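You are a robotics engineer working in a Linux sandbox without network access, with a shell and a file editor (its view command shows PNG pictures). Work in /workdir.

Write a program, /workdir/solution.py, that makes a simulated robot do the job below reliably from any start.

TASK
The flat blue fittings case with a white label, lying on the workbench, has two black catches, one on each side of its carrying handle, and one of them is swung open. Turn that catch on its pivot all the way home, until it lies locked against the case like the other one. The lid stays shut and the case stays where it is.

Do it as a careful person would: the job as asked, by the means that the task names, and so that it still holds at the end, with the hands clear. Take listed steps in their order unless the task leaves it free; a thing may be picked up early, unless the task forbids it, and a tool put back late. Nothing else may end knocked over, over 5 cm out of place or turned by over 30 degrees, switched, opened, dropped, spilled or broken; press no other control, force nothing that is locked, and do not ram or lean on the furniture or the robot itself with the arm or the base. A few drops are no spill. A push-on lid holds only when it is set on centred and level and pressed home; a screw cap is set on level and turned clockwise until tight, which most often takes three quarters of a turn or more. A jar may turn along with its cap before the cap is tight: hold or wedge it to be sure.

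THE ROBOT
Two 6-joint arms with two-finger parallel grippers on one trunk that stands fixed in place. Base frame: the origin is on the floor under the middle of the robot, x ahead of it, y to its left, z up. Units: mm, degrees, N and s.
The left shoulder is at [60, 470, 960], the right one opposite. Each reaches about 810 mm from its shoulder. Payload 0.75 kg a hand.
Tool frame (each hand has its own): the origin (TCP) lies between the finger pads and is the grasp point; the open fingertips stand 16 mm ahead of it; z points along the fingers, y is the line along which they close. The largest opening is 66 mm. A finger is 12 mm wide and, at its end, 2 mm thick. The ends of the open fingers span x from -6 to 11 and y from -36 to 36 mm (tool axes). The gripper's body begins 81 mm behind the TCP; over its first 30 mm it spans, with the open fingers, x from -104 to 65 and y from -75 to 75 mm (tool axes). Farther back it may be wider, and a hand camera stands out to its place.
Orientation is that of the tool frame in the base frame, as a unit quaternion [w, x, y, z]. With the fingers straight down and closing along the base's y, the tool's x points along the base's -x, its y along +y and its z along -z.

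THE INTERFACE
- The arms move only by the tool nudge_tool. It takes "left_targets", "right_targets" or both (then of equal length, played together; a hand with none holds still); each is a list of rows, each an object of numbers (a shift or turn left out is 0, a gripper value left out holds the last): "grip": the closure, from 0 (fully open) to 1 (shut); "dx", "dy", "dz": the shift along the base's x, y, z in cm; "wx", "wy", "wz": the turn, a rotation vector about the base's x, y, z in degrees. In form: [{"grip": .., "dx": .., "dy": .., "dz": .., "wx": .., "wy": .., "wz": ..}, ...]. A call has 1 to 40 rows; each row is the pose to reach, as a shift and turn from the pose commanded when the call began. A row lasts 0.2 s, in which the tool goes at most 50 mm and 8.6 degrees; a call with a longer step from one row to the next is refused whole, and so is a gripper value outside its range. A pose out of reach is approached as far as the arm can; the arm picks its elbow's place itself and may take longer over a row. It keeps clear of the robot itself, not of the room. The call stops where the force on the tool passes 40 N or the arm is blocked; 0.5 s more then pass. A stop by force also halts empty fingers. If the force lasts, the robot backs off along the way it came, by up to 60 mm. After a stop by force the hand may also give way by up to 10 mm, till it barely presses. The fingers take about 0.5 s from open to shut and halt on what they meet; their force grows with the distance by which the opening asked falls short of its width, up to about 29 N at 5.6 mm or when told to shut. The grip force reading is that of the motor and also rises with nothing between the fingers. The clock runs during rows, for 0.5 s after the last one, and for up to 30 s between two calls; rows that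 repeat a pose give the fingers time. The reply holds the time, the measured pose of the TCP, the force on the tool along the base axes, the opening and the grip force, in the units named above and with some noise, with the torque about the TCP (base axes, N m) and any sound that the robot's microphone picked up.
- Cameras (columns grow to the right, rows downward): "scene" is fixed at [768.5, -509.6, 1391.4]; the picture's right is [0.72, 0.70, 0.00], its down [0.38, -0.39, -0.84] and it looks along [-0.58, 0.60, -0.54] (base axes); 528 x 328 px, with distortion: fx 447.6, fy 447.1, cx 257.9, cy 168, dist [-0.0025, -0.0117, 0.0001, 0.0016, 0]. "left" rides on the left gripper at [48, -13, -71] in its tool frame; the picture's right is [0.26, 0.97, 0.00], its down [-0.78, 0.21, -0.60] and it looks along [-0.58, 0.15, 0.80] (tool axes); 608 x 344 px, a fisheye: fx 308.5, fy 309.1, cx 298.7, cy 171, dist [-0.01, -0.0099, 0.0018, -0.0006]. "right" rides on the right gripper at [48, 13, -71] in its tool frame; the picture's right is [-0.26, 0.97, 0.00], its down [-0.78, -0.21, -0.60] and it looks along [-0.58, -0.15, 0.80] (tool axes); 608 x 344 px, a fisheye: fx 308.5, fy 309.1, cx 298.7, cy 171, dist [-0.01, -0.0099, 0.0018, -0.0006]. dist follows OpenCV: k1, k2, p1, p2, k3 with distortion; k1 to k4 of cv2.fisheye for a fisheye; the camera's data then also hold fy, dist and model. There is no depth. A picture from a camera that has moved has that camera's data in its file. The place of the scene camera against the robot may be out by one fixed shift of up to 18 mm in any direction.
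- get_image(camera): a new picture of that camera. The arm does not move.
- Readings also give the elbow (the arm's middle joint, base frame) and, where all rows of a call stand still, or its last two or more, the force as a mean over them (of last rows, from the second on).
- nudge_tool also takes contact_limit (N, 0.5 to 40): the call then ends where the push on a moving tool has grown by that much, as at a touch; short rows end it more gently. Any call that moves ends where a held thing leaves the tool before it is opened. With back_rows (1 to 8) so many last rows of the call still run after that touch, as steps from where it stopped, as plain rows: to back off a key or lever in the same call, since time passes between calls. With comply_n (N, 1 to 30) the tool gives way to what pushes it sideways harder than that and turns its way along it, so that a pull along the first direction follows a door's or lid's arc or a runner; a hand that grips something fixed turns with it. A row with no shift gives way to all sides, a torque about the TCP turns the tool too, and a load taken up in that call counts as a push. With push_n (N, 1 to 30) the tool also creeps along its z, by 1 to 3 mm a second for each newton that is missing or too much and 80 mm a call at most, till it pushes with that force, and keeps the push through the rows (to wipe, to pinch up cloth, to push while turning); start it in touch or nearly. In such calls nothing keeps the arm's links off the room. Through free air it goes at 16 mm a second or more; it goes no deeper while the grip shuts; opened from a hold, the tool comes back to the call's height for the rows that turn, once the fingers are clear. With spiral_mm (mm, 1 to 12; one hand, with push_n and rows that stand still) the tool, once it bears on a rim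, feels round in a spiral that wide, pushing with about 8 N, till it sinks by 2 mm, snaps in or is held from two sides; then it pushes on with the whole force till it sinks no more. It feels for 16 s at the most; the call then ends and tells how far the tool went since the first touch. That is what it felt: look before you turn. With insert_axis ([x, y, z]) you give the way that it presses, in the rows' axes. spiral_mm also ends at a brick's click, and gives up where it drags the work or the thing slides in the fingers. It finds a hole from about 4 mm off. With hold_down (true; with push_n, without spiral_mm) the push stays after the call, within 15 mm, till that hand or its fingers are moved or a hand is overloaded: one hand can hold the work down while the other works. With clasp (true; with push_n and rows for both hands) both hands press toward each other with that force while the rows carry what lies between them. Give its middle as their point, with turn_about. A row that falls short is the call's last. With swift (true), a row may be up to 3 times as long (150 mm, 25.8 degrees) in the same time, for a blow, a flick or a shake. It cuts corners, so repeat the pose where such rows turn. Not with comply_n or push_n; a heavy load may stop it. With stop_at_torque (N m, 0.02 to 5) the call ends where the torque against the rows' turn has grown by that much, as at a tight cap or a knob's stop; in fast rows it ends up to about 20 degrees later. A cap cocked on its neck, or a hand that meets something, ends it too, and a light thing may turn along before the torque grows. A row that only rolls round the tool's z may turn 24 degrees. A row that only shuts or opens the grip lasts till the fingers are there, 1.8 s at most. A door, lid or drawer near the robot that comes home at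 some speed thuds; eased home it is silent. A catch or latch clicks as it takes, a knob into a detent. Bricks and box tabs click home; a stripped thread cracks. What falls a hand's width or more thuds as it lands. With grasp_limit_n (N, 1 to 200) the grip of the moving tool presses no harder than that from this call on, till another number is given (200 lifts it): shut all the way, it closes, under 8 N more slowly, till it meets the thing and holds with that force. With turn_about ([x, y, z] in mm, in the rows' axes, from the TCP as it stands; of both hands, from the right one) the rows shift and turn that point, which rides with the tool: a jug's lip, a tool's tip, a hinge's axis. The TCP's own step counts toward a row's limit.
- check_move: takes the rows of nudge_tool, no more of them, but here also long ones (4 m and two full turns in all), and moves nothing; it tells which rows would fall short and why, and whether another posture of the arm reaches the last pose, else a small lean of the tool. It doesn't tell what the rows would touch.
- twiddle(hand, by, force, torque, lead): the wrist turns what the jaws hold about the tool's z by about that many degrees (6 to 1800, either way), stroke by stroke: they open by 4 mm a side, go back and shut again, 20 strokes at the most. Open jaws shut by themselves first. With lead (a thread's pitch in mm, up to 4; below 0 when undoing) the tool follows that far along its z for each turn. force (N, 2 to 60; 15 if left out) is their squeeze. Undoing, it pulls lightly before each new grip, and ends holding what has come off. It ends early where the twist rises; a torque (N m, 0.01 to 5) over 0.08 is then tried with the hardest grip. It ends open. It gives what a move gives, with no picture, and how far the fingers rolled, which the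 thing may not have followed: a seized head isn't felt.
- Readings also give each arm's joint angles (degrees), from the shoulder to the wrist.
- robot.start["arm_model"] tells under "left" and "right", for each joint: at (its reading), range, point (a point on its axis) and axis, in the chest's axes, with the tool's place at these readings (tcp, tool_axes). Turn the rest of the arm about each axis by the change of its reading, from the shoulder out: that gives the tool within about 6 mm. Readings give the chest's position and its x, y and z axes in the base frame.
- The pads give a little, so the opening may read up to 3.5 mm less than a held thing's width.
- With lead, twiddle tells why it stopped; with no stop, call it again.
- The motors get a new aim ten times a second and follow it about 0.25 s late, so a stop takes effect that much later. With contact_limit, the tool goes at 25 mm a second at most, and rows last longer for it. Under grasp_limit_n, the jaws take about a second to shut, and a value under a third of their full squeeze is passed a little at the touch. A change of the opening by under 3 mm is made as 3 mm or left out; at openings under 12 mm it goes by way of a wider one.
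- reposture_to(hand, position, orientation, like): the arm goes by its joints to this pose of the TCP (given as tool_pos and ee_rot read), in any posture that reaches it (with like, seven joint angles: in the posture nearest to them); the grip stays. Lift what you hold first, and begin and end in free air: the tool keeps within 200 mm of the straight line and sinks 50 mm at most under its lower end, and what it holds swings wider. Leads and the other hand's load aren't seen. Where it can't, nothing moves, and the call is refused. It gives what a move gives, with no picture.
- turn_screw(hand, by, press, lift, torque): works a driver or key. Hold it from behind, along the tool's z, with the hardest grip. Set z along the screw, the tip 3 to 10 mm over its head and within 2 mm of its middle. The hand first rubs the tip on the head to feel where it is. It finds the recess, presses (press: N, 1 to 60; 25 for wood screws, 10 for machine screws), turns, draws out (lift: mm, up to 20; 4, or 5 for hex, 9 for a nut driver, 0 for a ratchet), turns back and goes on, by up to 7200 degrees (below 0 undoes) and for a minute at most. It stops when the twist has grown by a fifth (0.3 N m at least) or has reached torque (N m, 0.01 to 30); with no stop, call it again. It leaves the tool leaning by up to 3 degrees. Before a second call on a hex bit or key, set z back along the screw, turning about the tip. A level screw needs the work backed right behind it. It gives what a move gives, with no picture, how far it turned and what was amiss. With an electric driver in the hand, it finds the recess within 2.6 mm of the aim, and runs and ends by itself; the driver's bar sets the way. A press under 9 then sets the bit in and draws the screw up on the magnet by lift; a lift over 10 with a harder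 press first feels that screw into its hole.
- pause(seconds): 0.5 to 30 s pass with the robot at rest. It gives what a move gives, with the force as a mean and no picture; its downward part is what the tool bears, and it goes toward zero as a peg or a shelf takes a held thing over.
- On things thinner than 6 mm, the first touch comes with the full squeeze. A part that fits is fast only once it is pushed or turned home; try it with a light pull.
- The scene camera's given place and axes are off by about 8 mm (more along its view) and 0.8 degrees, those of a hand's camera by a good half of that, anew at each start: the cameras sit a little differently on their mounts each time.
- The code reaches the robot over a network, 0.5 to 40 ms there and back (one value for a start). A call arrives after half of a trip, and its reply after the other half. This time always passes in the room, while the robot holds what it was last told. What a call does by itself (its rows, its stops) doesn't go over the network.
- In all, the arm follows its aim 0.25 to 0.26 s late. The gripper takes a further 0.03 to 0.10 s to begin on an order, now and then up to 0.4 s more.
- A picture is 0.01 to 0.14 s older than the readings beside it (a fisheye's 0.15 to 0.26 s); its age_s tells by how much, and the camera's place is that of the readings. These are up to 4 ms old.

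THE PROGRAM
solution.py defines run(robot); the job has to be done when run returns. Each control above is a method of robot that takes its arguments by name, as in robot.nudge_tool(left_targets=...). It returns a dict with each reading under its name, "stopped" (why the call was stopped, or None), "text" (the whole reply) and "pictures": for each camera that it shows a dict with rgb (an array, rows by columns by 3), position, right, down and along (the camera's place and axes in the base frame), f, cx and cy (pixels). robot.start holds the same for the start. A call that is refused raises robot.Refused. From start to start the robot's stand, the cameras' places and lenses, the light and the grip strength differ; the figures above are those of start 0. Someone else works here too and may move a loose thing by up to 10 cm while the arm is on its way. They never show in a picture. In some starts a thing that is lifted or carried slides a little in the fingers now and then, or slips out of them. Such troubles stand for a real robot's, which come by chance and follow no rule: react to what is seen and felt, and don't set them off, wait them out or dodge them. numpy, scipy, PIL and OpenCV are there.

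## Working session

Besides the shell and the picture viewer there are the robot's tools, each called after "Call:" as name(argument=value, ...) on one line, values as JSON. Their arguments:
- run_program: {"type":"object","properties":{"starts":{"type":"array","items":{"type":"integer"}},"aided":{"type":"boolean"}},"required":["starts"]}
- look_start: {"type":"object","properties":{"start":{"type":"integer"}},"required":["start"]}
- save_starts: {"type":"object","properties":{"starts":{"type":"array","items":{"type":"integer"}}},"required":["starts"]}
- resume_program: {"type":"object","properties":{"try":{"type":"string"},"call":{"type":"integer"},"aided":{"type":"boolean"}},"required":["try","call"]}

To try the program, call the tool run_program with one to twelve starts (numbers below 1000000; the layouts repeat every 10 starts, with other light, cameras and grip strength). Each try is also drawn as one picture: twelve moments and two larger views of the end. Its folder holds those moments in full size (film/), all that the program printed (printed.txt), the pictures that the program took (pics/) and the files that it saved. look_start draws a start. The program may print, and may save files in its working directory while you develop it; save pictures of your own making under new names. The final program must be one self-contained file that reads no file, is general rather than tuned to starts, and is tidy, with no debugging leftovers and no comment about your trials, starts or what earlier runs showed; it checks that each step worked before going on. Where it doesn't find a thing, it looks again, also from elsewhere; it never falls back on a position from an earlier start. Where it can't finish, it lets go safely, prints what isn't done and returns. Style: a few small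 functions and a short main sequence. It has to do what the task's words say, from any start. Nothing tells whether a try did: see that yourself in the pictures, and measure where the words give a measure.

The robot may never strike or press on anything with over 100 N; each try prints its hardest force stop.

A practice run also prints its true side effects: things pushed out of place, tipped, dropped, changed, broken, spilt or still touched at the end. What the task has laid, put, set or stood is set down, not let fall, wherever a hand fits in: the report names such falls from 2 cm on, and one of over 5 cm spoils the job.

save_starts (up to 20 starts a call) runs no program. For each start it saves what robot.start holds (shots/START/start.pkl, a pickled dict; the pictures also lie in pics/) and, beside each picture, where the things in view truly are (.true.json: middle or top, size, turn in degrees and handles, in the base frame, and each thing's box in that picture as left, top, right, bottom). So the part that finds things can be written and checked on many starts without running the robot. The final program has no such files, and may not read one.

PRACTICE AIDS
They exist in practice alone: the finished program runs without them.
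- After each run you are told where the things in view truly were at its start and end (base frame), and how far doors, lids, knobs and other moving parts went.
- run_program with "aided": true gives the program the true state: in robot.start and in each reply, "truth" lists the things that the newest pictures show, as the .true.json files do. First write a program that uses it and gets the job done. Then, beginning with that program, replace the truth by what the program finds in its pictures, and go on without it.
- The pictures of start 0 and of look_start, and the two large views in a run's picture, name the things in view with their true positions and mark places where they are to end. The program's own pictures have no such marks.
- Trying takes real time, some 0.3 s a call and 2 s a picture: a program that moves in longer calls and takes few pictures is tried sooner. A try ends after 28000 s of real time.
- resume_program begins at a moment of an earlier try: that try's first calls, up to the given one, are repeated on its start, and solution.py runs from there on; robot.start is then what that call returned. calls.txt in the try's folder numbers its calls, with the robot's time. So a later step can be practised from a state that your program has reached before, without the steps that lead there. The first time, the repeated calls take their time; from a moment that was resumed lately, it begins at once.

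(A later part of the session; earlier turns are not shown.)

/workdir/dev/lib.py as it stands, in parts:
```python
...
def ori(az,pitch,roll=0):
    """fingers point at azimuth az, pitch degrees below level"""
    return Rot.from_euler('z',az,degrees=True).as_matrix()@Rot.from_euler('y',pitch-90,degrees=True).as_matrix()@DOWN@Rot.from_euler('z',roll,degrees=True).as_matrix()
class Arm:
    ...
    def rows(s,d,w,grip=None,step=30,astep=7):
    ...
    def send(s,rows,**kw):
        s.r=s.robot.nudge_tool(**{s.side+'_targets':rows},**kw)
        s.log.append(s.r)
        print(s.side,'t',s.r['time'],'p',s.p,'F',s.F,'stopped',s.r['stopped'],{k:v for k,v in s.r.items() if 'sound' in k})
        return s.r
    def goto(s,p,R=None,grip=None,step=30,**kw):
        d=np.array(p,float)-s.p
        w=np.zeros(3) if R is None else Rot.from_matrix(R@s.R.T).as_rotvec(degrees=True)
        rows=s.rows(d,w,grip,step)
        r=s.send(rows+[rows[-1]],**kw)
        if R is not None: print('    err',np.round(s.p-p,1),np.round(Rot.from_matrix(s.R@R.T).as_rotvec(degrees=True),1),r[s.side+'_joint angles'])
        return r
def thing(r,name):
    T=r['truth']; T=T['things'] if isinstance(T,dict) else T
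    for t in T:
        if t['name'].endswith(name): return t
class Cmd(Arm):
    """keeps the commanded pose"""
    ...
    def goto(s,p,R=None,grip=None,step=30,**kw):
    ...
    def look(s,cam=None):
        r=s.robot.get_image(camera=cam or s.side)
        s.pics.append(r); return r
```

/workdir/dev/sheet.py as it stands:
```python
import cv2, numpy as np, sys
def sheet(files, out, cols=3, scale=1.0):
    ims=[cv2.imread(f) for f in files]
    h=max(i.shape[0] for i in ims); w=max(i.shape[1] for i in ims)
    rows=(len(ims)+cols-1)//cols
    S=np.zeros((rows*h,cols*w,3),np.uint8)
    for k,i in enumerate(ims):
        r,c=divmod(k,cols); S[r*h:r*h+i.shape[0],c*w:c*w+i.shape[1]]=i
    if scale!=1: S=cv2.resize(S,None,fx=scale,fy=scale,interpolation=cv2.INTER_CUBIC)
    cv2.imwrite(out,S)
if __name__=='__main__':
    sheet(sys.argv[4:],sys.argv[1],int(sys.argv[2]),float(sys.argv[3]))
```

View /workdir/dev/a.png

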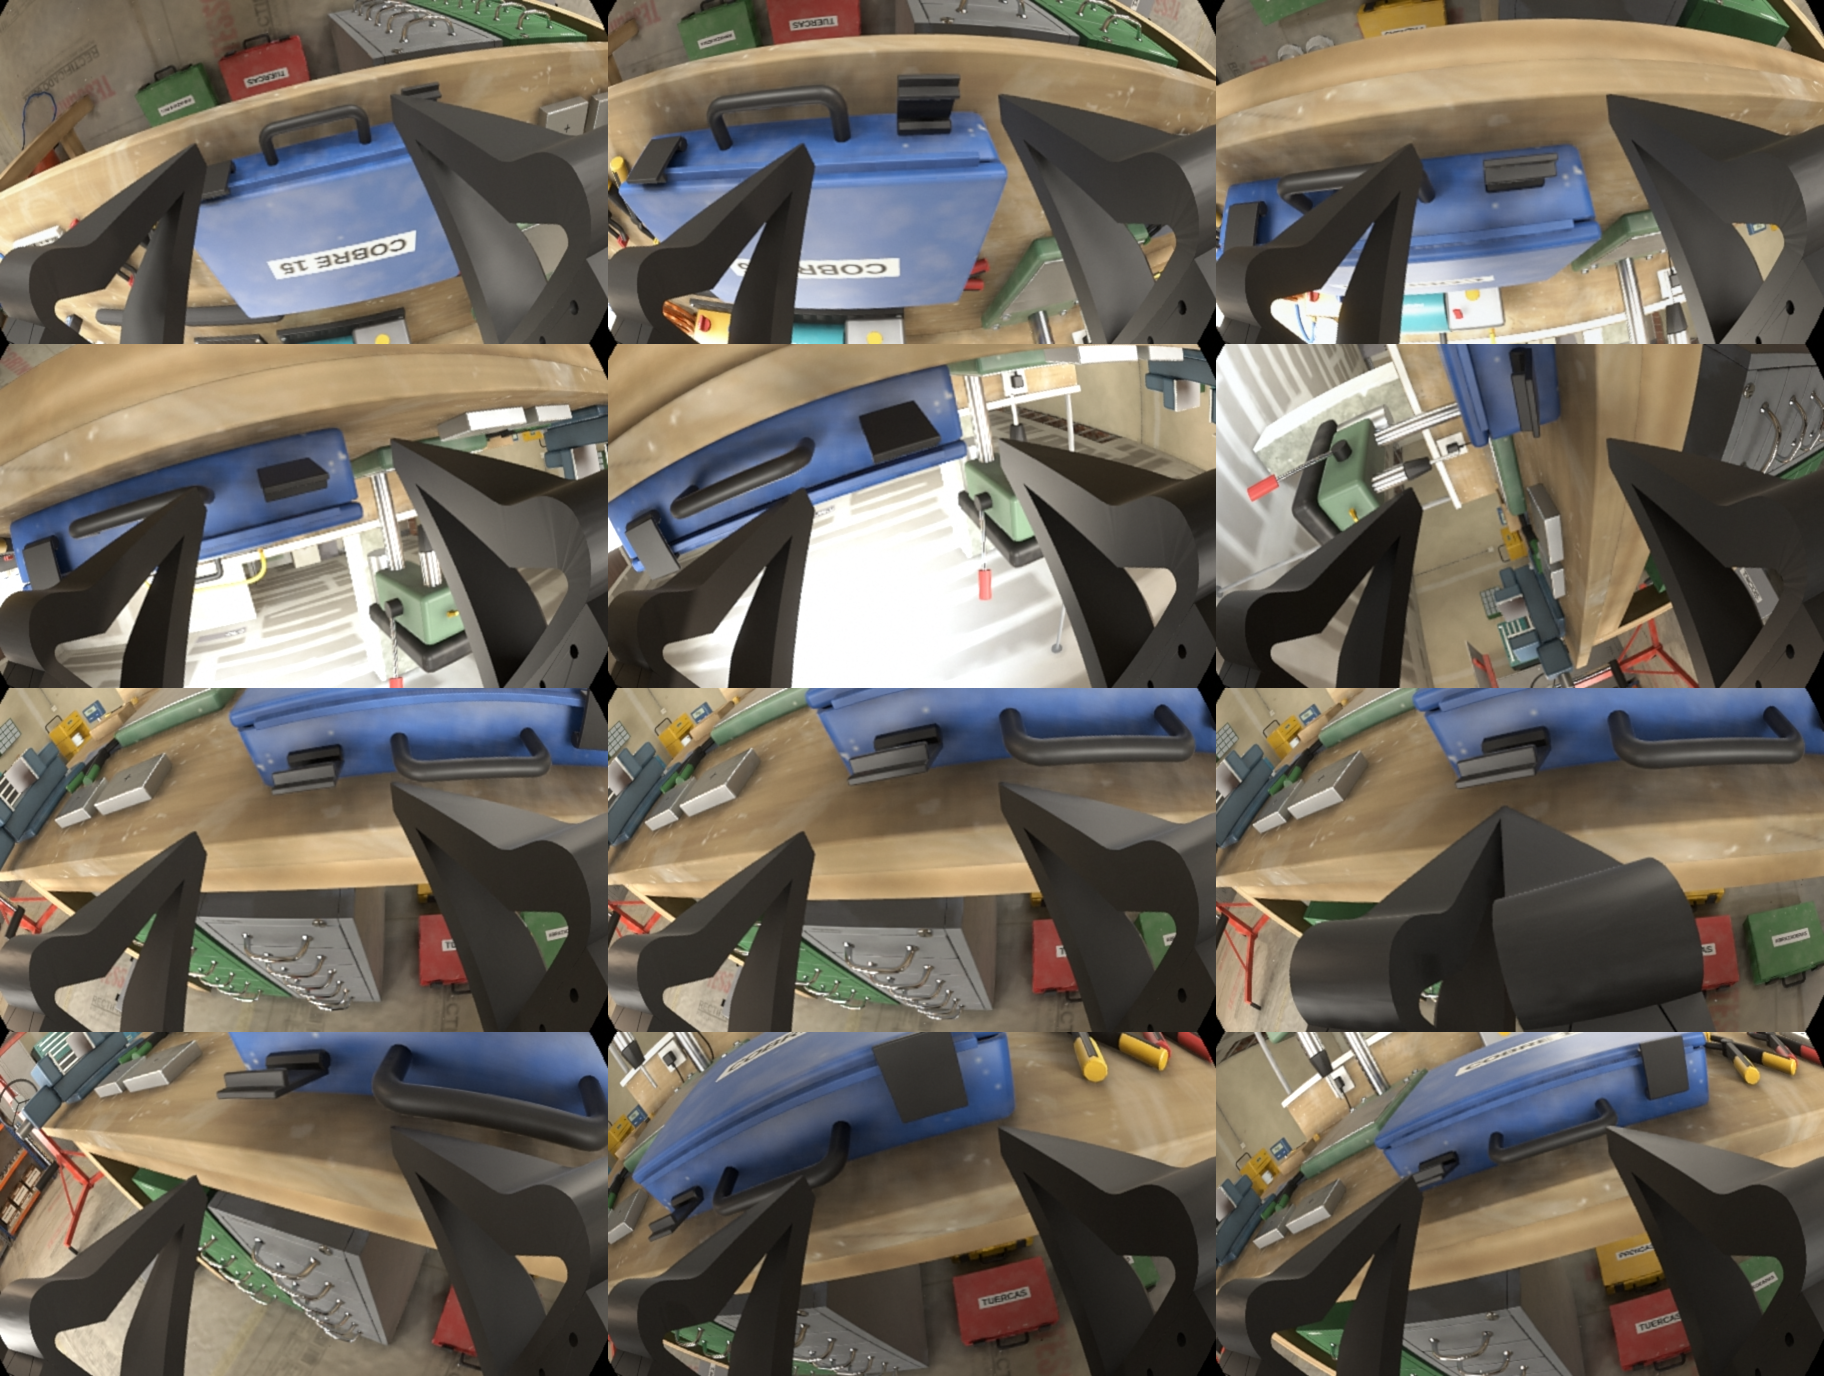

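View /workdir/runs/004_start0/film.png

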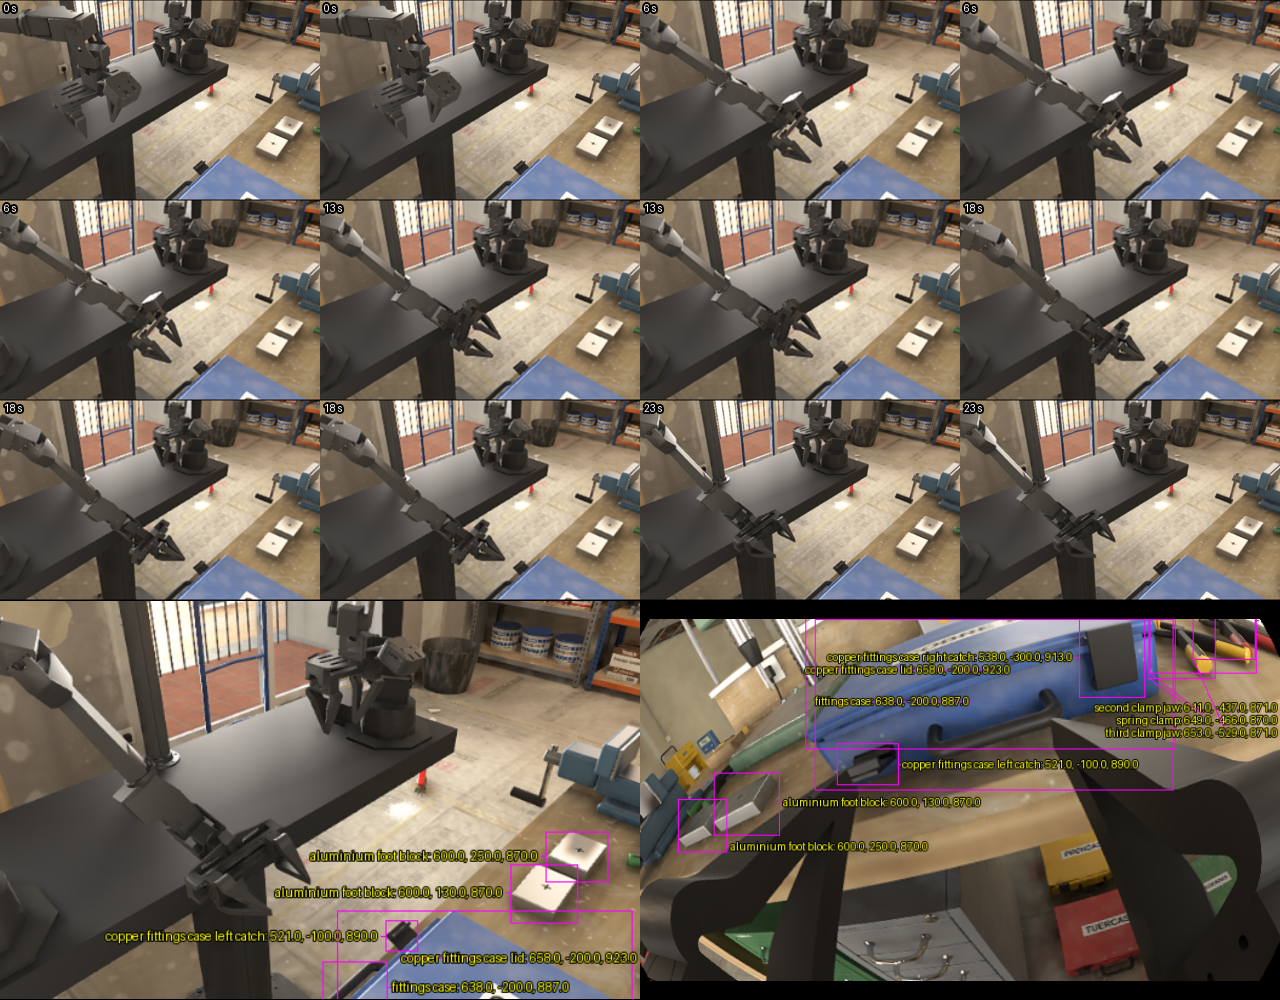

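```bash
cd /workdir; python3 -c "
import cv2,numpy as np
d='runs/004_start0/pics/'
def c(n,x,y,w=200,h=130,s=4):
    im=cv2.imread(d+n+'_right.png')[y:y+h,x:x+w]
    im=(255*(im/255.)**0.65).astype(np.uint8)
    return cv2.resize(im,None,fx=s,fy=s,interpolation=cv2.INTER_CUBIC)
S=np.vstack([np.hstack([c('004',220,60),c('004',0,80)]),np.hstack([c('024',190,0),c('026',220,0)]),np.hstack([c('006',220,120),c('011',200,10)])])
cv2.imwrite('dev/a.png',S)
"
```

```text
(no output)
```

View /workdir/dev/a.png

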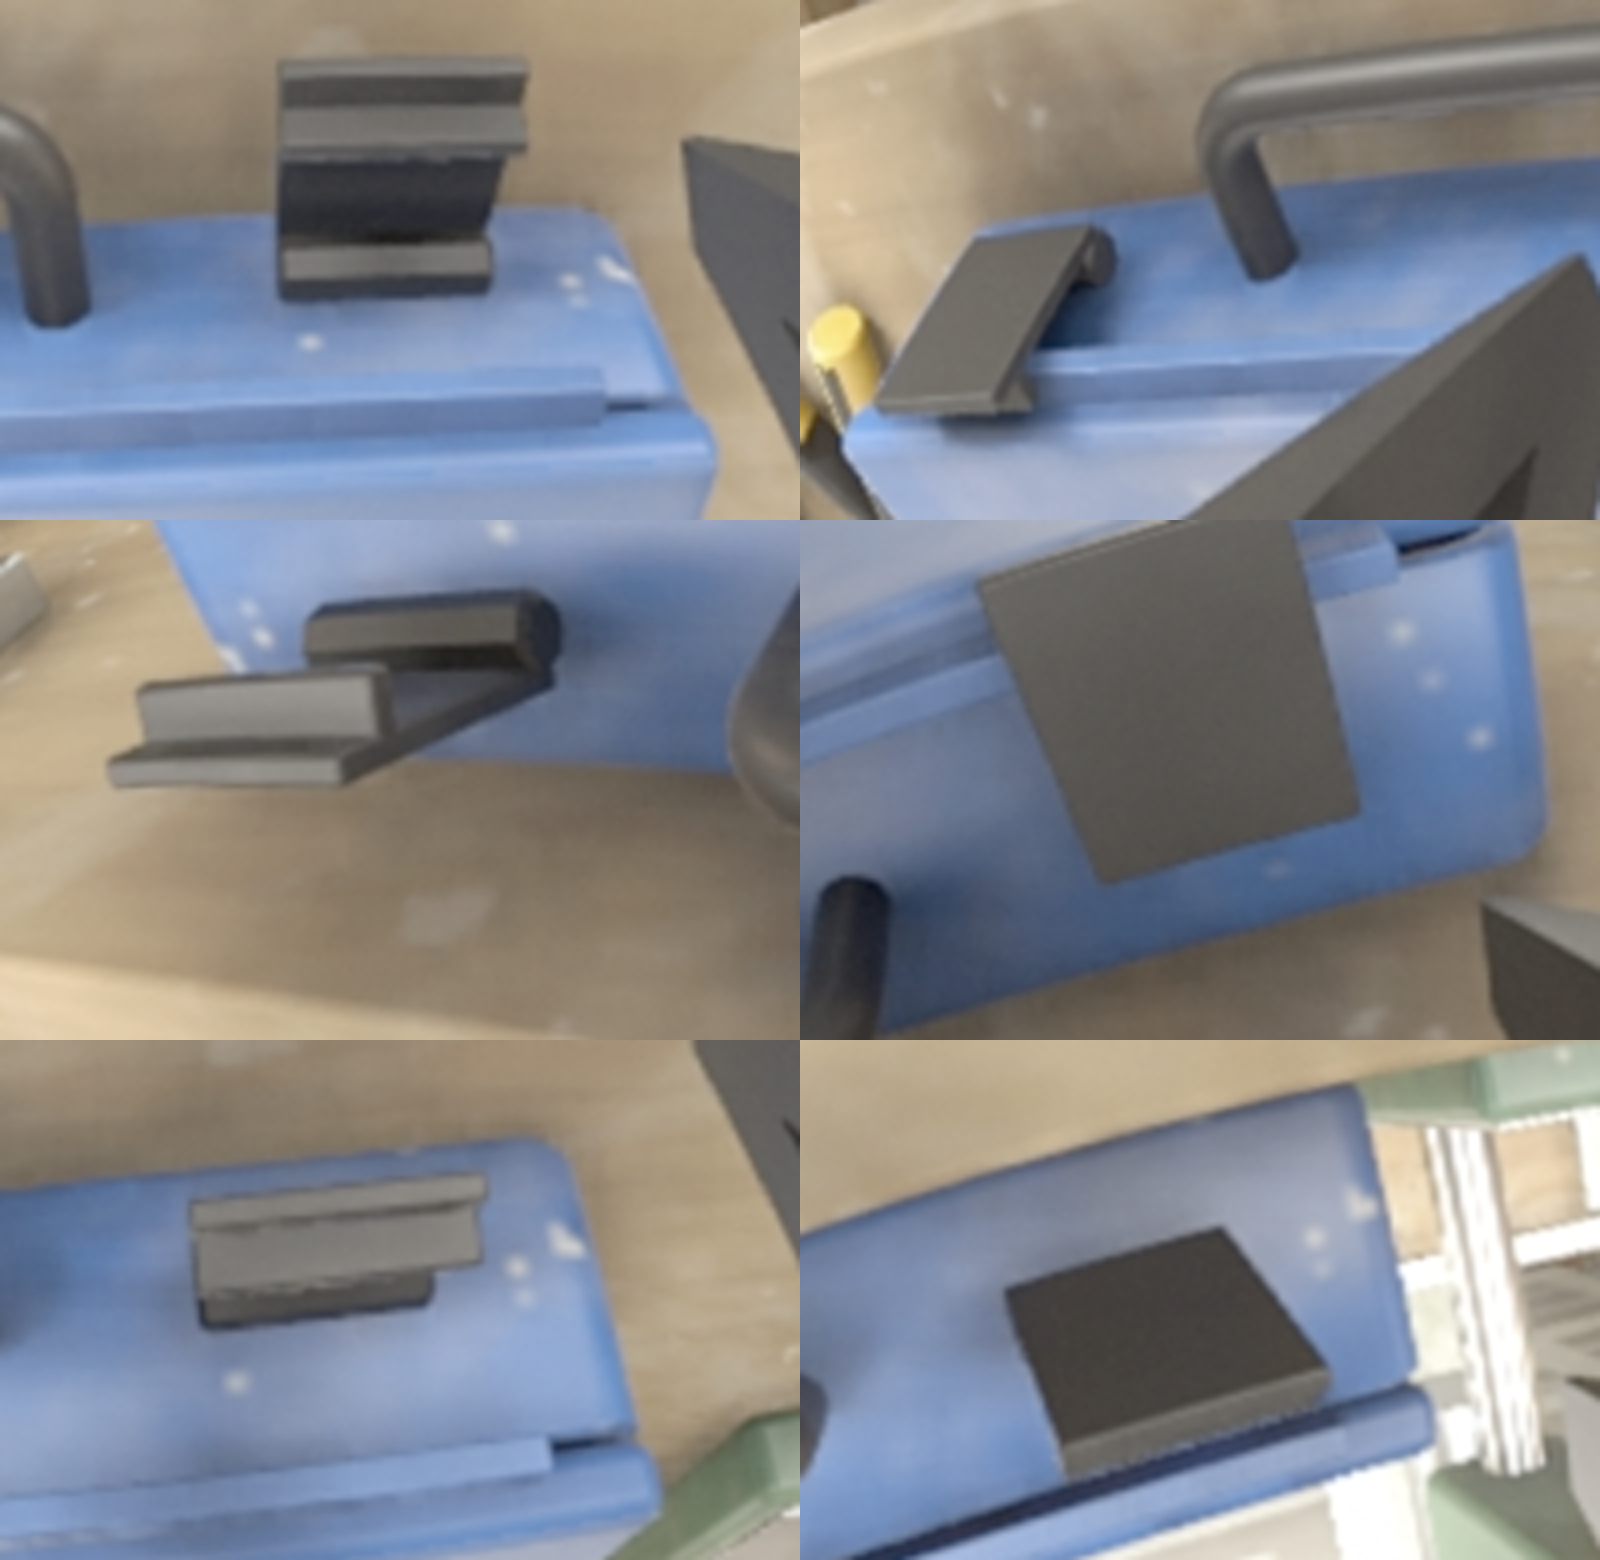

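```bash
cd /workdir; cat > dev/ex2.py <<'E'
def run(robot):
    a=Cmd(robot,'right')
    P=np.array(thing(robot.start,'left catch')['pivot'])
    R=ori(10,40)
    tip=R@np.array([-4,0,16.])
    def state(r):
        c=thing(r,'left catch'); k=thing(r,'fittings case')
        print('    tip',np.round(a.p+a.R@[-4,0,16.]-P,1),'catch',c and c['now'],'case',k and (k['centre'],k['yaw']),[l for l in r['text'].split('\n') if ':' not in l or 'sound' in l or 'click' in l])
    def settle(p):
        for i in range(3):
            e=p-a.p
            if np.linalg.norm(e)<1.5: break
            a.goto(a.cp+e)
    a.goto(P+[-110,0,80]-tip,R,grip=1)
    a.goto(P+[-75,0,-5]-tip,R); settle(P+[-75,0,-8]-tip); a.look()
    off=a.cp-(P+[-75,0,-8]-tip)
    a.goto(P+[-38,0,-8]-tip+off); settle(P+[-38,0,-8]-tip); state(a.look())
    def pt(th,r=36):
        t=np.radians(th); return P+[-11*np.cos(t)-r*np.sin(t),0,-11*np.sin(t)+r*np.cos(t)]
    for th in (70,60,50,40,30,20,10,0):
        r=a.goto(pt(th)-tip+[3,0,12],step=5); state(r)
        if th%20==0: a.look()
    for i in range(8):
        r=a.goto(a.cp+[3,0,0],step=2); state(r)
        if r['stopped'] or 'click' in r['text']: print(r['text']); break
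    a.look()
    r=a.goto(a.cp+[-60,0,10]); state(r); a.look()
    pickle.dump(a.pics,open('log.pkl','wb'))
E
cat dev/lib.py dev/ex2.py > solution.py
```

```text
(no output)
```

Call:
run_program(starts=[0], aided=true)

```text
start 0: the program ran to its end; ended at 28 s after 31 calls; force stops 0; side effects: none; picture: runs/005_start0/film.png
truly, at the start (base frame, mm): copper fittings case left catch middle [521.0, -100.0, 890.0], turned to 70.0 degrees (shut 0.0, open 70.0); copper fittings case right catch middle [538.0, -300.0, 913.0], turned to 0.0 degrees (shut 0.0, open 70.0); copper fittings case lid middle [658.0, -200.0, 923.0], turned to -0.0 degrees (shut 0.0, open 110.0); fittings case middle [638.0, -200.0, 887.0], turned -90.0 degrees; second clamp jaw middle [641.0, -437.0, 871.0], turned to -0.0 degrees (shut 0.0, open 36.0); spring clamp middle [649.0, -466.0, 870.0], turned 2.0 degrees; aluminium foot block middle [600.0, 130.0, 870.0], turned -87.0 degrees; third clamp jaw middle [653.0, -529.0, 871.0], turned to -0.0 degrees (shut 0.0, open 36.0); spring clamp middle [657.0, -559.0, 870.0], turned -6.0 degrees; aluminium foot block middle [600.0, 250.0, 870.0], turned -89.0 degrees
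truly, at the end (base frame, mm): copper fittings case left catch middle [553.0, -93.0, 912.0], turned to 5.5 degrees (shut 0.0, open 70.0); copper fittings case right catch middle [544.0, -293.0, 913.0], turned to 0.0 degrees (shut 0.0, open 70.0); copper fittings case lid middle [670.0, -200.0, 923.0], turned to -0.0 degrees (shut 0.0, open 110.0); fittings case middle [649.0, -199.0, 887.0], turned -93.0 degrees; aluminium foot block middle [600.0, 130.0, 870.0], turned -87.0 degrees; spring clamp middle [823.0, -70.0, 870.0], turned -85.0 degrees; second clamp jaw middle [641.0, -437.0, 871.0], turned to -0.0 degrees (shut 0.0, open 36.0); first clamp jaw middle [852.0, -60.0, 871.0], turned to -0.0 degrees (shut 0.0, open 36.0); aluminium foot block middle [600.0, 250.0, 870.0], turned -89.0 degrees; spring clamp middle [649.0, -466.0, 870.0], turned 2.0 degrees
truly, parts that move: copper fittings case left catch turns from 0 (shut) to 70 (open) degrees: 70 at the start, 5.3 to 70 on the way, 5.5 at the end; copper fittings case right catch turns from 0 (shut) to 70 (open) degrees: 0 at the start, 0 to 0 on the way, 0 at the end; copper fittings case lid turns from 0 (shut) to 110 (open) degrees: -0 at the start, -0 to -0 on the way, -0 at the end; second clamp jaw turns from 0 (shut) to 36 (open) degrees: -0 at the start, -0 to -0 on the way, -0 at the end; third clamp jaw turns from 0 (shut) to 36 (open) degrees: -0 at the start, -0 to -0 on the way, -0 at the end; first clamp jaw turns from 0 (shut) to 36 (open) degrees: -0 at the start, -0 to -0 on the way, -0 at the end; second top drawer slides from 0 (shut) to 315 (open) mm: 0 at the start, 0 to 0 on the way, 0 at the end; vacuum pump switch turns from 0 (shut) to 44 (open) degrees: -0 at the start, -0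 to -0 on the way, -0 at the end
  0.5] [48.3, 28.1, 0.0, 90.3, -56.8, 34.1, 78.1]
    tip [-19.8  -1.2  23.4] catch 39.7 case ([642.0, -199.0, 887.0], -91.0) []
right t 17.7 p [ 517.9 -103.2  928.8] F [-5.1 -6.2 -5. ] stopped None {}
    err [ -5.5  -0.6 -16.4] [-1.1  1.   0.6] [47.8, 28.1, 0.0, 88.9, -55.7, 34.3, 76.5]
    tip [-13.7  -0.6  31.3] catch 26.0 case ([642.0, -199.0, 887.0], -91.0) []
right t 18.9 p [ 521.1 -103.3  932.9] F [-7.4 -7.4 -3.9] stopped None {}
    err [ -5.3  -0.7 -12.3] [-0.9  0.8  0.4] [47.5, 28.1, 0.0, 88.2, -55.2, 34.3, 75.8]
    tip [-10.4  -0.7  35.4] catch 18.9 case ([642.0, -199.0, 887.0], -91.0) []
right t 20.0 p [ 524.3 -105.9  933.9] F [-9.5 -6.7 -0.9] stopped None {}
    err [ -5.1  -3.3 -11.3] [-1.   0.6  0.2] [47.1, 28.1, 0.0, 88.1, -55.1, 34.3, 75.4]
    tip [-7.2 -3.4 36.5] catch 5.5 case ([642.0, -199.0, 887.0], -91.0) []
right t 21.1 p [ 527.4 -104.9  938.1] F [-10.   -9.7  -0.2] stopped None {}
    err [-5.  -2.3 -7.1] [-0.7  0.4  0.3] [46.9, 28.1, 0.0, 87.3, -54.6, 34.3, 74.6]
    tip [-4.1 -2.3 40.7] catch 5.5 case ([642.0, -199.0, 887.0], -91.0) []
right t 22.2 p [ 529.8 -103.5  941.1] F [-13.9 -12.4   0.1] stopped None {}
    err [-5.6 -0.9 -4.1] [-0.3  0.2  0.3] [46.8, 28.3, 0.0, 86.6, -54.1, 34.3, 74.1]
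    tip [-1.6 -0.9 43.8] catch 5.3 case ([643.0, -199.0, 887.0], -91.0) []
right t 23.4 p [ 531.5 -103.3  940.6] F [-14.4 -11.7   1.1] stopped None {}
    err [-6.9 -0.7 -4.6] [-0.4  0.2  0.5] [46.6, 28.4, 0.0, 86.3, -53.8, 34.0, 73.6]
    tip [ 0.1 -0.6 43.3] catch 5.3 case ([644.0, -199.0, 887.0], -92.0) []
right t 24.5 p [ 534.6 -102.2  942.3] F [-15.2 -11.6   1.9] stopped None {}
    err [-6.8  0.4 -2.9] [-0.2  0.1  0.5] [46.4, 28.8, 0.0, 85.4, -53.3, 34.1, 72.8]
    tip [ 3.2  0.5 45. ] catch 5.3 case ([645.0, -199.0, 887.0], -92.0) []
right t 25.6 p [ 538.4 -100.9  942.9] F [-14.8 -11.4   2. ] stopped None {}
    err [-6.   1.7 -2.3] [-0.1 -0.1  0.6] [46.1, 29.3, 0.0, 84.4, -52.8, 34.1, 72.0]
    tip [ 7.   1.8 45.7] catch 5.3 case ([648.0, -199.0, 887.0], -93.0) []
right t 26.8 p [ 540.5 -100.9  943.4] F [-14.5 -12.4   1.2] stopped None {}
    err [-6.9  1.7 -1.8] [-0.2  0.1  0.7] [45.9, 29.6, 0.0, 83.9, -52.2, 34.1, 71.2]
    tip [ 9.1  1.8 46.1] catch 5.3 case ([649.0, -199.0, 887.0], -93.0) []
right t 28.1 p [ 488.5 -104.4  938.1] F [12.5 14.3 -4.3] stopped None {}
    err [  1.1  -1.8 -17.1] [-1.2  1.   0.3] [50.6, 24.0, 0.0, 93.8, -57.3, 36.2, 80.1]
    tip [-43.   -1.9  40.6] catch 5.5 case ([649.0, -199.0, 887.0], -93.0) []
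```

```bash
cd /workdir; head -50 runs/005_start0/printed.txt | cut -c1-200; python3 dev/sheet.py dev/a.png 3 1 $(ls runs/005_start0/pics/*right.png | tail -n +2)
```

```text
right t 2.4 p [ 422.1 -105.8  977.8] F [-2.2 -4.7  3.5] stopped None {}
    err [ 0.7 -3.2  0.6] [ 0.  -0.2 -0.2] [58.0, 13.7, 0.0, 102.3, -58.4, 42.2, 85.9]
right t 3.9 p [ 453.8 -104.4  893.1] F [-3.9 -3.3  5.1] stopped None {}
    err [-2.6 -1.8  0.9] [ 0.  -0.2  0.3] [54.4, 25.0, 0.0, 103.2, -73.2, 34.0, 101.9]
right t 4.8 p [ 455.  -104.7  886.5] F [ -9.7 -10.7   3.9] stopped None {}
    err [-4.  -4.  -1.8] [-0.3  0.1  0.2] [54.2, 25.9, 0.0, 103.0, -73.5, 33.8, 102.0]
right t 5.8 p [ 457.5 -101.8  888.9] F [ -9.2 -12.3   2.1] stopped None {}
    err [-2.9 -3.2 -2.2] [-0.   0.   0.1] [54.1, 26.1, 0.0, 102.2, -72.8, 33.8, 101.3]
right t 6.9 p [ 492.2 -100.7  890.4] F [-11.1 -11.1   2.5] stopped None {}
    err [-5.2 -2.1 -0.7] [-0.3 -0.   0.2] [50.6, 29.3, 0.0, 96.1, -69.4, 32.2, 94.5]
right t 7.9 p [ 493.4 -101.7  889.5] F [-10.9 -10.9   4. ] stopped None {}
    err [-5.2 -1.2 -0.4] [-0.2 -0.   0.2] [50.4, 29.4, 0.0, 96.0, -69.4, 31.9, 94.5]
    tip [-38.    0.9  -7.7] catch 70.0 case ([638.0, -200.0, 887.0], -90.0) ['taken']
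right t 9.6 p [ 491.6 -105.3  886.4] F [ 0.4  1.1 -9.7] stopped None {}
    err [ -5.2  -2.7 -24.8] [-1.8  1.3  0.4] [50.2, 29.4, 0.0, 95.8, -65.8, 32.6, 90.0]
    tip [-40.   -2.9 -11.2] catch 70.0 case ([638.0, -200.0, 887.0], -90.0) []
right t 10.8 p [ 492.  -105.8  893.6] F [-2.2 -1.  -9.2] stopped None {}
    err [ -5.7  -3.2 -24.1] [-1.8  1.3  0.5] [50.1, 28.6, 0.0, 95.6, -64.5, 32.8, 88.4]
    tip [-39.6  -3.3  -4. ] catch 70.0 case ([638.0, -200.0, 887.0], -90.0) []
right t 11.9 p [ 493.4 -105.4  898.5] F [-0.6 -1.4 -9.3] stopped None {}
    err [ -6.3  -2.8 -25.4] [-1.8  1.4  0.5] [50.0, 28.3, 0.0, 95.0, -63.1, 33.2, 86.7]
    tip [-38.2  -2.9   0.8] catch 70.0 case ([638.0, -200.0, 887.0], -90.0) []
right t 13.1 p [ 495.9 -104.9  902.8] F [-2.  -1.6 -9.8] stopped None {}
    err [ -6.9  -2.3 -26.9] [-1.9  1.7  0.5] [49.8, 28.2, 0.0, 94.1, -61.3, 33.6, 84.4]
    tip [-35.7  -2.4   5.1] catch 68.8 case ([638.0, -200.0, 887.0], -90.0) []
right t 14.2 p [ 500.3 -102.7  909.2] F [-3.6 -1.9 -9. ] stopped None {}
    err [ -6.6  -0.1 -25.7] [-1.8  1.6  0.6] [49.4, 28.1, 0.0, 92.7, -59.5, 33.8, 81.9]
    tip [-31.3  -0.2  11.5] catch 60.1 case ([640.0, -199.0, 887.0], -91.0) []
right t 15.4 p [ 505.1 -101.8  915.8] F [-2.4 -1.9 -8.1] stopped None {}
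    err [ -6.6   0.8 -23.5] [-1.7  1.5  0.8] [49.0, 28.1, 0.0, 91.4, -57.9, 34.0, 79.7]
    tip [-26.5   0.7  18.1] catch 51.2 case ([642.0, -199.0, 887.0], -91.0) []
right t 16.6 p [ 511.8 -103.7  921. ] F [-2.7 -1.8 -6.9] stopped None {}
    err [ -5.5  -1.1 -21.8] [-1.6  1.4  0.5] [48.3, 28.1, 0.0, 90.3, -56.8, 34.1, 78.1]
    tip [-19.8  -1.2  23.4] catch 39.7 case ([642.0, -199.0, 887.0], -91.0) []
right t 17.7 p [ 517.9 -103.2  928.8] F [-5.1 -6.2 -5. ] stopped None {}
    err [ -5.5  -0.6 -16.4] [-1.1  1.   0.6] [47.8, 28.1, 0.0, 88.9, -55.7, 34.3, 76.5]
    tip [-13.7  -0.6  31.3] catch 26.0 case ([642.0, -199.0, 887.0], -91.0) []
right t 18.9 p [ 521.1 -103.3  932.9] F [-7.4 -7.4 -3.9] stopped None {}
    err [ -5.3  -0.7 -12.3] [-0.9  0.8  0.4] [47.5, 28.1, 0.0, 88.2, -55.2, 34.3, 75.8]
    tip [-10.4  -0.7  35.4] catch 18.9 case ([642.0, -199.0, 887.0], -91.0) []
right t 20.0 p [ 524.3 -105.9  933.9] F [-9.5 -6.7 -0.9] stopped None {}
    err [ -5.1  -3.3 -11.3] [-1.   0.6  0.2] [47.1, 28.1, 0.0, 88.1, -55.1, 34.3, 75.4]
    tip [-7.2 -3.4 36.5] catch 5.5 case ([642.0, -199.0, 887.0], -91.0) []
right t 21.1 p [ 527.4 -104.9  938.1] F [-10.   -9.7  -0.2] stopped None {}
    err [-5.  -2.3 -7.1] [-0.7  0.4  0.3] [46.9, 28.1, 0.0, 87.3, -54.6, 34.3, 74.6]
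    tip [-4.1 -2.3 40.7] catch 5.5 case ([642.0, -199.0, 887.0], -91.0) []
right t 22.2 p [ 529.8 -103.5  941.1] F [-13.9 -12.4   0.1] stopped None {}
    err [-5.6 -0.9 -4.1] [-0.3  0.2  0.3] [46.8, 28.3, 0.0, 86.6, -54.1, 34.3, 74.1]
    tip [-1.6 -0.9 43.8] catch 5.3 case ([643.0, -199.0, 887.0], -91.0) []
right t 23.4 p [ 531.5 -103.3  940.6] F [-14.4 -11.7   1.1] stopped None {}
```

View /workdir/dev/a.png

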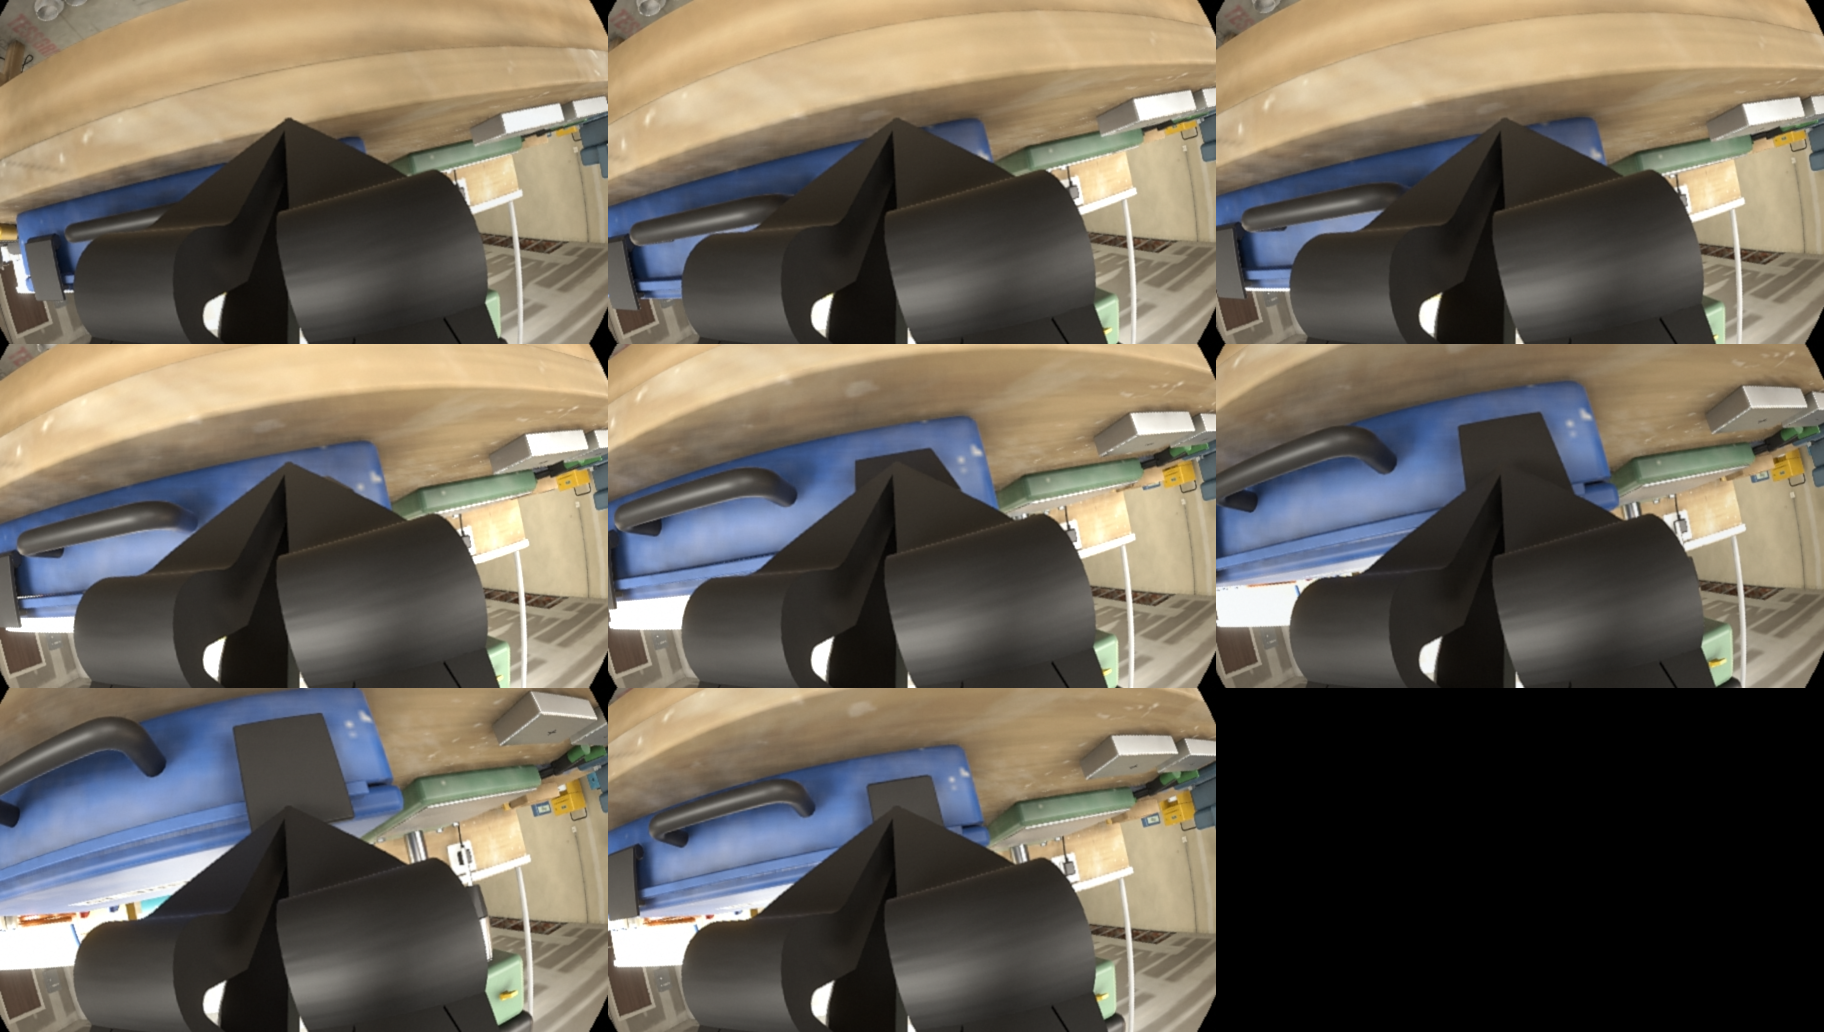

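```bash
cd /workdir; cat > dev/ex3.py <<'E'
def run(robot):
    a=Cmd(robot,'left'); h=Cmd(robot,'right')
    P=np.array(thing(robot.start,'left catch')['pivot'])
    R=ori(-35,33)
    T=np.array([-4,0,16.]); tip=R@T
    def state(r):
        c=thing(r,'left catch'); k=thing(r,'fittings case')
        print('    tip',np.round(a.p+a.R@T-P,1),'catch',c and c['now'],'case',k and (k['centre'],k['yaw']),'hold',r.get('right_tool_pos'),r.get('right_wrist_force'),[l for l in r['text'].split('\n') if ':' not in l or 'sound' in l or 'click' in l])
    def settle(a,p):
        for i in range(3):
            e=p-a.p
            if np.linalg.norm(e)<1.5: break
            a.goto(a.cp+e)
    Rh=ori(25,52); th=Rh@[8,0,16.]
    H=P+[55,-75,41]
    h.goto(H+[-30,-30,90]-th,Rh); h.look()
    h.goto(H+[0,0,12]-th,Rh,grip=1); h.look()
    r=h.send([dict(dz=0)]*15,push_n=25,insert_axis=[0,0,-1],hold_down=True); print(r['text']); state(r)
    a.r=r
    a.goto(P+[-130,60,80]-tip,R); a.look()
    a.goto(P+[-80,25,10]-tip,R); a.look()
    a.goto(P+[-75,20,-8]-tip,R,grip=1); settle(a,P+[-75,20,-8]-tip)
    off=a.cp-(P+[-75,20,-8]-tip)
    a.goto(P+[-38,0,-8]-tip+off); settle(a,P+[-38,0,-8]-tip); state(a.look())
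    def pt(th,r=36):
        t=np.radians(th); return P+[-11*np.cos(t)-r*np.sin(t),0,-11*np.sin(t)+r*np.cos(t)]
    for th in (70,60,50,40,30,20,10,0):
        r=a.goto(pt(th)-tip+[3,0,20 if th>10 else 8],step=5); state(r)
    for i in range(14):
        r=a.goto(a.cp+[4,0,0],step=2); state(r)
        if r['stopped'] or 'click' in r['text']: print(r['text']); break
    a.look(); a.look('scene')
    r=a.goto(a.cp+[-70,20,10],grip=0); state(r); a.look()
    r=h.send(h.rows(np.array([0,0,100.]),np.zeros(3))); state(r)
    pickle.dump(a.pics+h.pics,open('log.pkl','wb'))
E
cat dev/lib.py dev/ex3.py > solution.py
```

```text
(no output)
```

Call:
run_program(starts=[4], aided=true)

```text
start 4: the program ran to its end; ended at 39 s after 36 calls; force stops 1, the hardest at 40 N; side effects: none; picture: runs/006_start4/film.png
truly, at the start (base frame, mm): copper fittings case left catch middle [571.0, -50.0, 890.0], turned to 70.0 degrees (shut 0.0, open 70.0); copper fittings case right catch middle [588.0, -250.0, 913.0], turned to 0.0 degrees (shut 0.0, open 70.0); copper fittings case lid middle [708.0, -150.0, 923.0], turned to -0.0 degrees (shut 0.0, open 110.0); fittings case middle [687.0, -150.0, 887.0], turned -90.0 degrees; second clamp jaw middle [691.0, -387.0, 871.0], turned to -0.0 degrees (shut 0.0, open 36.0); aluminium foot block middle [650.0, 180.0, 870.0], turned -87.0 degrees; spring clamp middle [699.0, -416.0, 870.0], turned 2.0 degrees
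truly, at the end (base frame, mm): copper fittings case left catch middle [598.0, -30.0, 890.0], turned to 70.0 degrees (shut 0.0, open 70.0); copper fittings case lid middle [727.0, -140.0, 923.0], turned to -0.0 degrees (shut 0.0, open 110.0); copper fittings case right catch middle [599.0, -231.0, 913.0], turned to 0.0 degrees (shut 0.0, open 70.0); fittings case middle [706.0, -138.0, 887.0], turned -94.0 degrees; aluminium foot block middle [650.0, 180.0, 870.0], turned -87.0 degrees; spring clamp middle [873.0, -20.0, 870.0], turned -85.0 degrees; second clamp jaw middle [691.0, -387.0, 871.0], turned to -0.0 degrees (shut 0.0, open 36.0); first clamp jaw middle [902.0, -11.0, 871.0], turned to -0.0 degrees (shut 0.0, open 36.0); spring clamp middle [699.0, -416.0, 870.0], turned 2.0 degrees; vacuum pump switch middle [1000.0, -145.0, 954.0], turned to -0.0 degrees (shut 0.0, open 44.0); aluminium foot block middle [650.0, 300.0, 870.0], turned -89.0 degrees; foam backer rod offcut middle [895.0, -370.0, 878.0]; third clamp jaw middle [703.0, -480.0, 871.0], turned to -0.0 degrees (shut 0.0, open 36.0); pillar drill switch middle [840.0, 220.0, 1174.0], turned to -0.0 degrees (shut 0.0, open 44.0); feed lever middle [925.0, 121.0, 1259.0], turned to -0.0 degrees (shut 0.0, open 100.0); spring clamp middle [707.0, -509.0, 870.0], turned -6.0 degrees
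truly, parts that move: copper fittings case left catch turns from 0 (shut) to 70 (open) degrees: 70 at the start, 70 to 70 on the way, 70 at the end; copper fittings case right catch turns from 0 (shut) to 70 (open) degrees: 0 at the start, 0 to 0 on the way, 0 at the end; copper fittings case lid turns from 0 (shut) to 110 (open) degrees: -0 at the start, -0 to -0 on the way, -0 at the end; second clamp jaw turns from 0 (shut) to 36 (open) degrees: -0 at the start, -0 to -0 on the way, -0 at the end; first clamp jaw turns from 0 (shut) to 36 (open) degrees: -0 at the start, -0 to -0 on the way, -0 at the end; third clamp jaw turns from 0 (shut) to 36 (open) degrees: -0 at the start, -0 to -0 on the way, -0 at the end; vacuum pump switch turns from 0 (shut) to 44 (open) degrees: -0 at the start, -0 to -0 on the way, -0 at the end; drill chuck turns from 0 (shut) to 360 (open) degrees: 0 at the start, 0 to 0 on the way, 0 at the end
 887.0], -91.0) hold [656.1, -123.4, 948.7] [5.0, 2.8, 33.2] []
left t 34.0 p [599.9 -40.5 934.1] F [-22.8  23.2  -0.5] stopped None {}
    err [-3.3  0.6 -5.3] [-0.   0.8 -1.1] [45.4, 55.3, 0.0, 41.7, -16.1, 28.0, 19.9]
    tip [16.4  0.3 38.6] catch 70.0 case ([698.0, -144.0, 887.0], -91.0) hold [656.1, -123.4, 948.7] [4.1, 1.7, 32.4] []
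left t 35.1 p [601.9 -41.3 934.3] F [-26.5  26.3  -0.3] stopped None {}
    err [-5.3 -0.2 -5.1] [-0.1  1.1 -1.1] [45.3, 56.2, 0.0, 39.8, -15.1, 29.0, 19.0]
    tip [18.4 -0.5 38.7] catch 70.0 case ([698.0, -144.0, 887.0], -91.0) hold [656.2, -123.5, 948.7] [-3.5, -1.9, 29.5] []
left t 36.3 p [601.7 -45.8 935.7] F [-0.9  1.  -0.5] stopped stopped in row 3 (left hand): the force on the tool passed its limit at 40 N (the readings are from after the stop); the commanded pose is now the measured one {}
    err [-9.5 -4.7 -3.7] [-0.1  1.2 -1.5] [45.5, 57.3, 0.0, 37.5, -14.0, 30.2, 17.9]
    tip [18.1 -5.1 40.1] catch 70.0 case ([699.0, -145.0, 887.0], -91.0) hold [657.0, -123.5, 949.4] [1.5, 0.8, 0.9] []
time: 36.3
left_tool_pos: [601.7, -45.8, 935.7]
left_ee_rot: [0.445, 0.273, 0.839, -0.153]
left_wrist_force: [-0.9, 1.0, -0.5]
left_ft_torque: [-0.31, -0.2, -0.06]
left_width: 0.0
left_grasp_force: 0.0
left_joint angles: [45.5, 57.3, 0.0, 37.5, -14.0, 30.2, 17.9]
left_elbow: [260.1, 267.0, 1072.0]
right_tool_pos: [657.0, -123.5, 949.4]
right_ee_rot: [0.372, -0.202, 0.901, 0.092]
right_wrist_force: [1.5, 0.8, 0.9]
right_ft_torque: [0.12, 0.0, -0.01]
right_width: 0.0
right_grasp_force: 20.6
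right_joint angles: [31.1, 44.3, 0.0, 53.8, -5.3, 37.0, 8.7]
right_elbow: [276.1, -340.0, 1133.1]
left joints allow a turn about the tool's z of: [190.0, -150.0]
chest position: [0.0, -0.0, 960.1]
chest axes: [[1.0, 0.0, 0.0001], [0.0, 1.0, 0.0], [-0.0001, 0.0, 1.0]]
stops so far: 1, the hardest at 40 N
stopped in row 3 (left hand): the force on the tool passed its limit at 40 N (the readings are from after the stop); the commanded pose is now the measured one
left t 37.7 p [533.8 -22.4 929.8] F [ 16.5 -19.1  -4.2] stopped None {}
    err [ -7.4  -1.3 -19.6] [ 1.2  1.9 -0.9] [49.2, 40.9, 0.0, 69.1, -34.1, 19.1, 40.4]
    tip [-49.8  18.6  33.8] catch 70.0 case ([706.0, -138.0, 887.0], -94.0) hold [657.0, -123.5, 949.6] [1.3, 1.0, -0.8] []
right t 39.0 p [ 656.9 -122.9 1057. ] F [-28.2 -16.6 -10.6] stopped None {}
    tip [-49.8  18.6  33.8] catch 70.0 case ([706.0, -138.0, 887.0], -94.0) hold [656.9, -122.9, 1057.0] [-28.2, -16.6, -10.6] []
```

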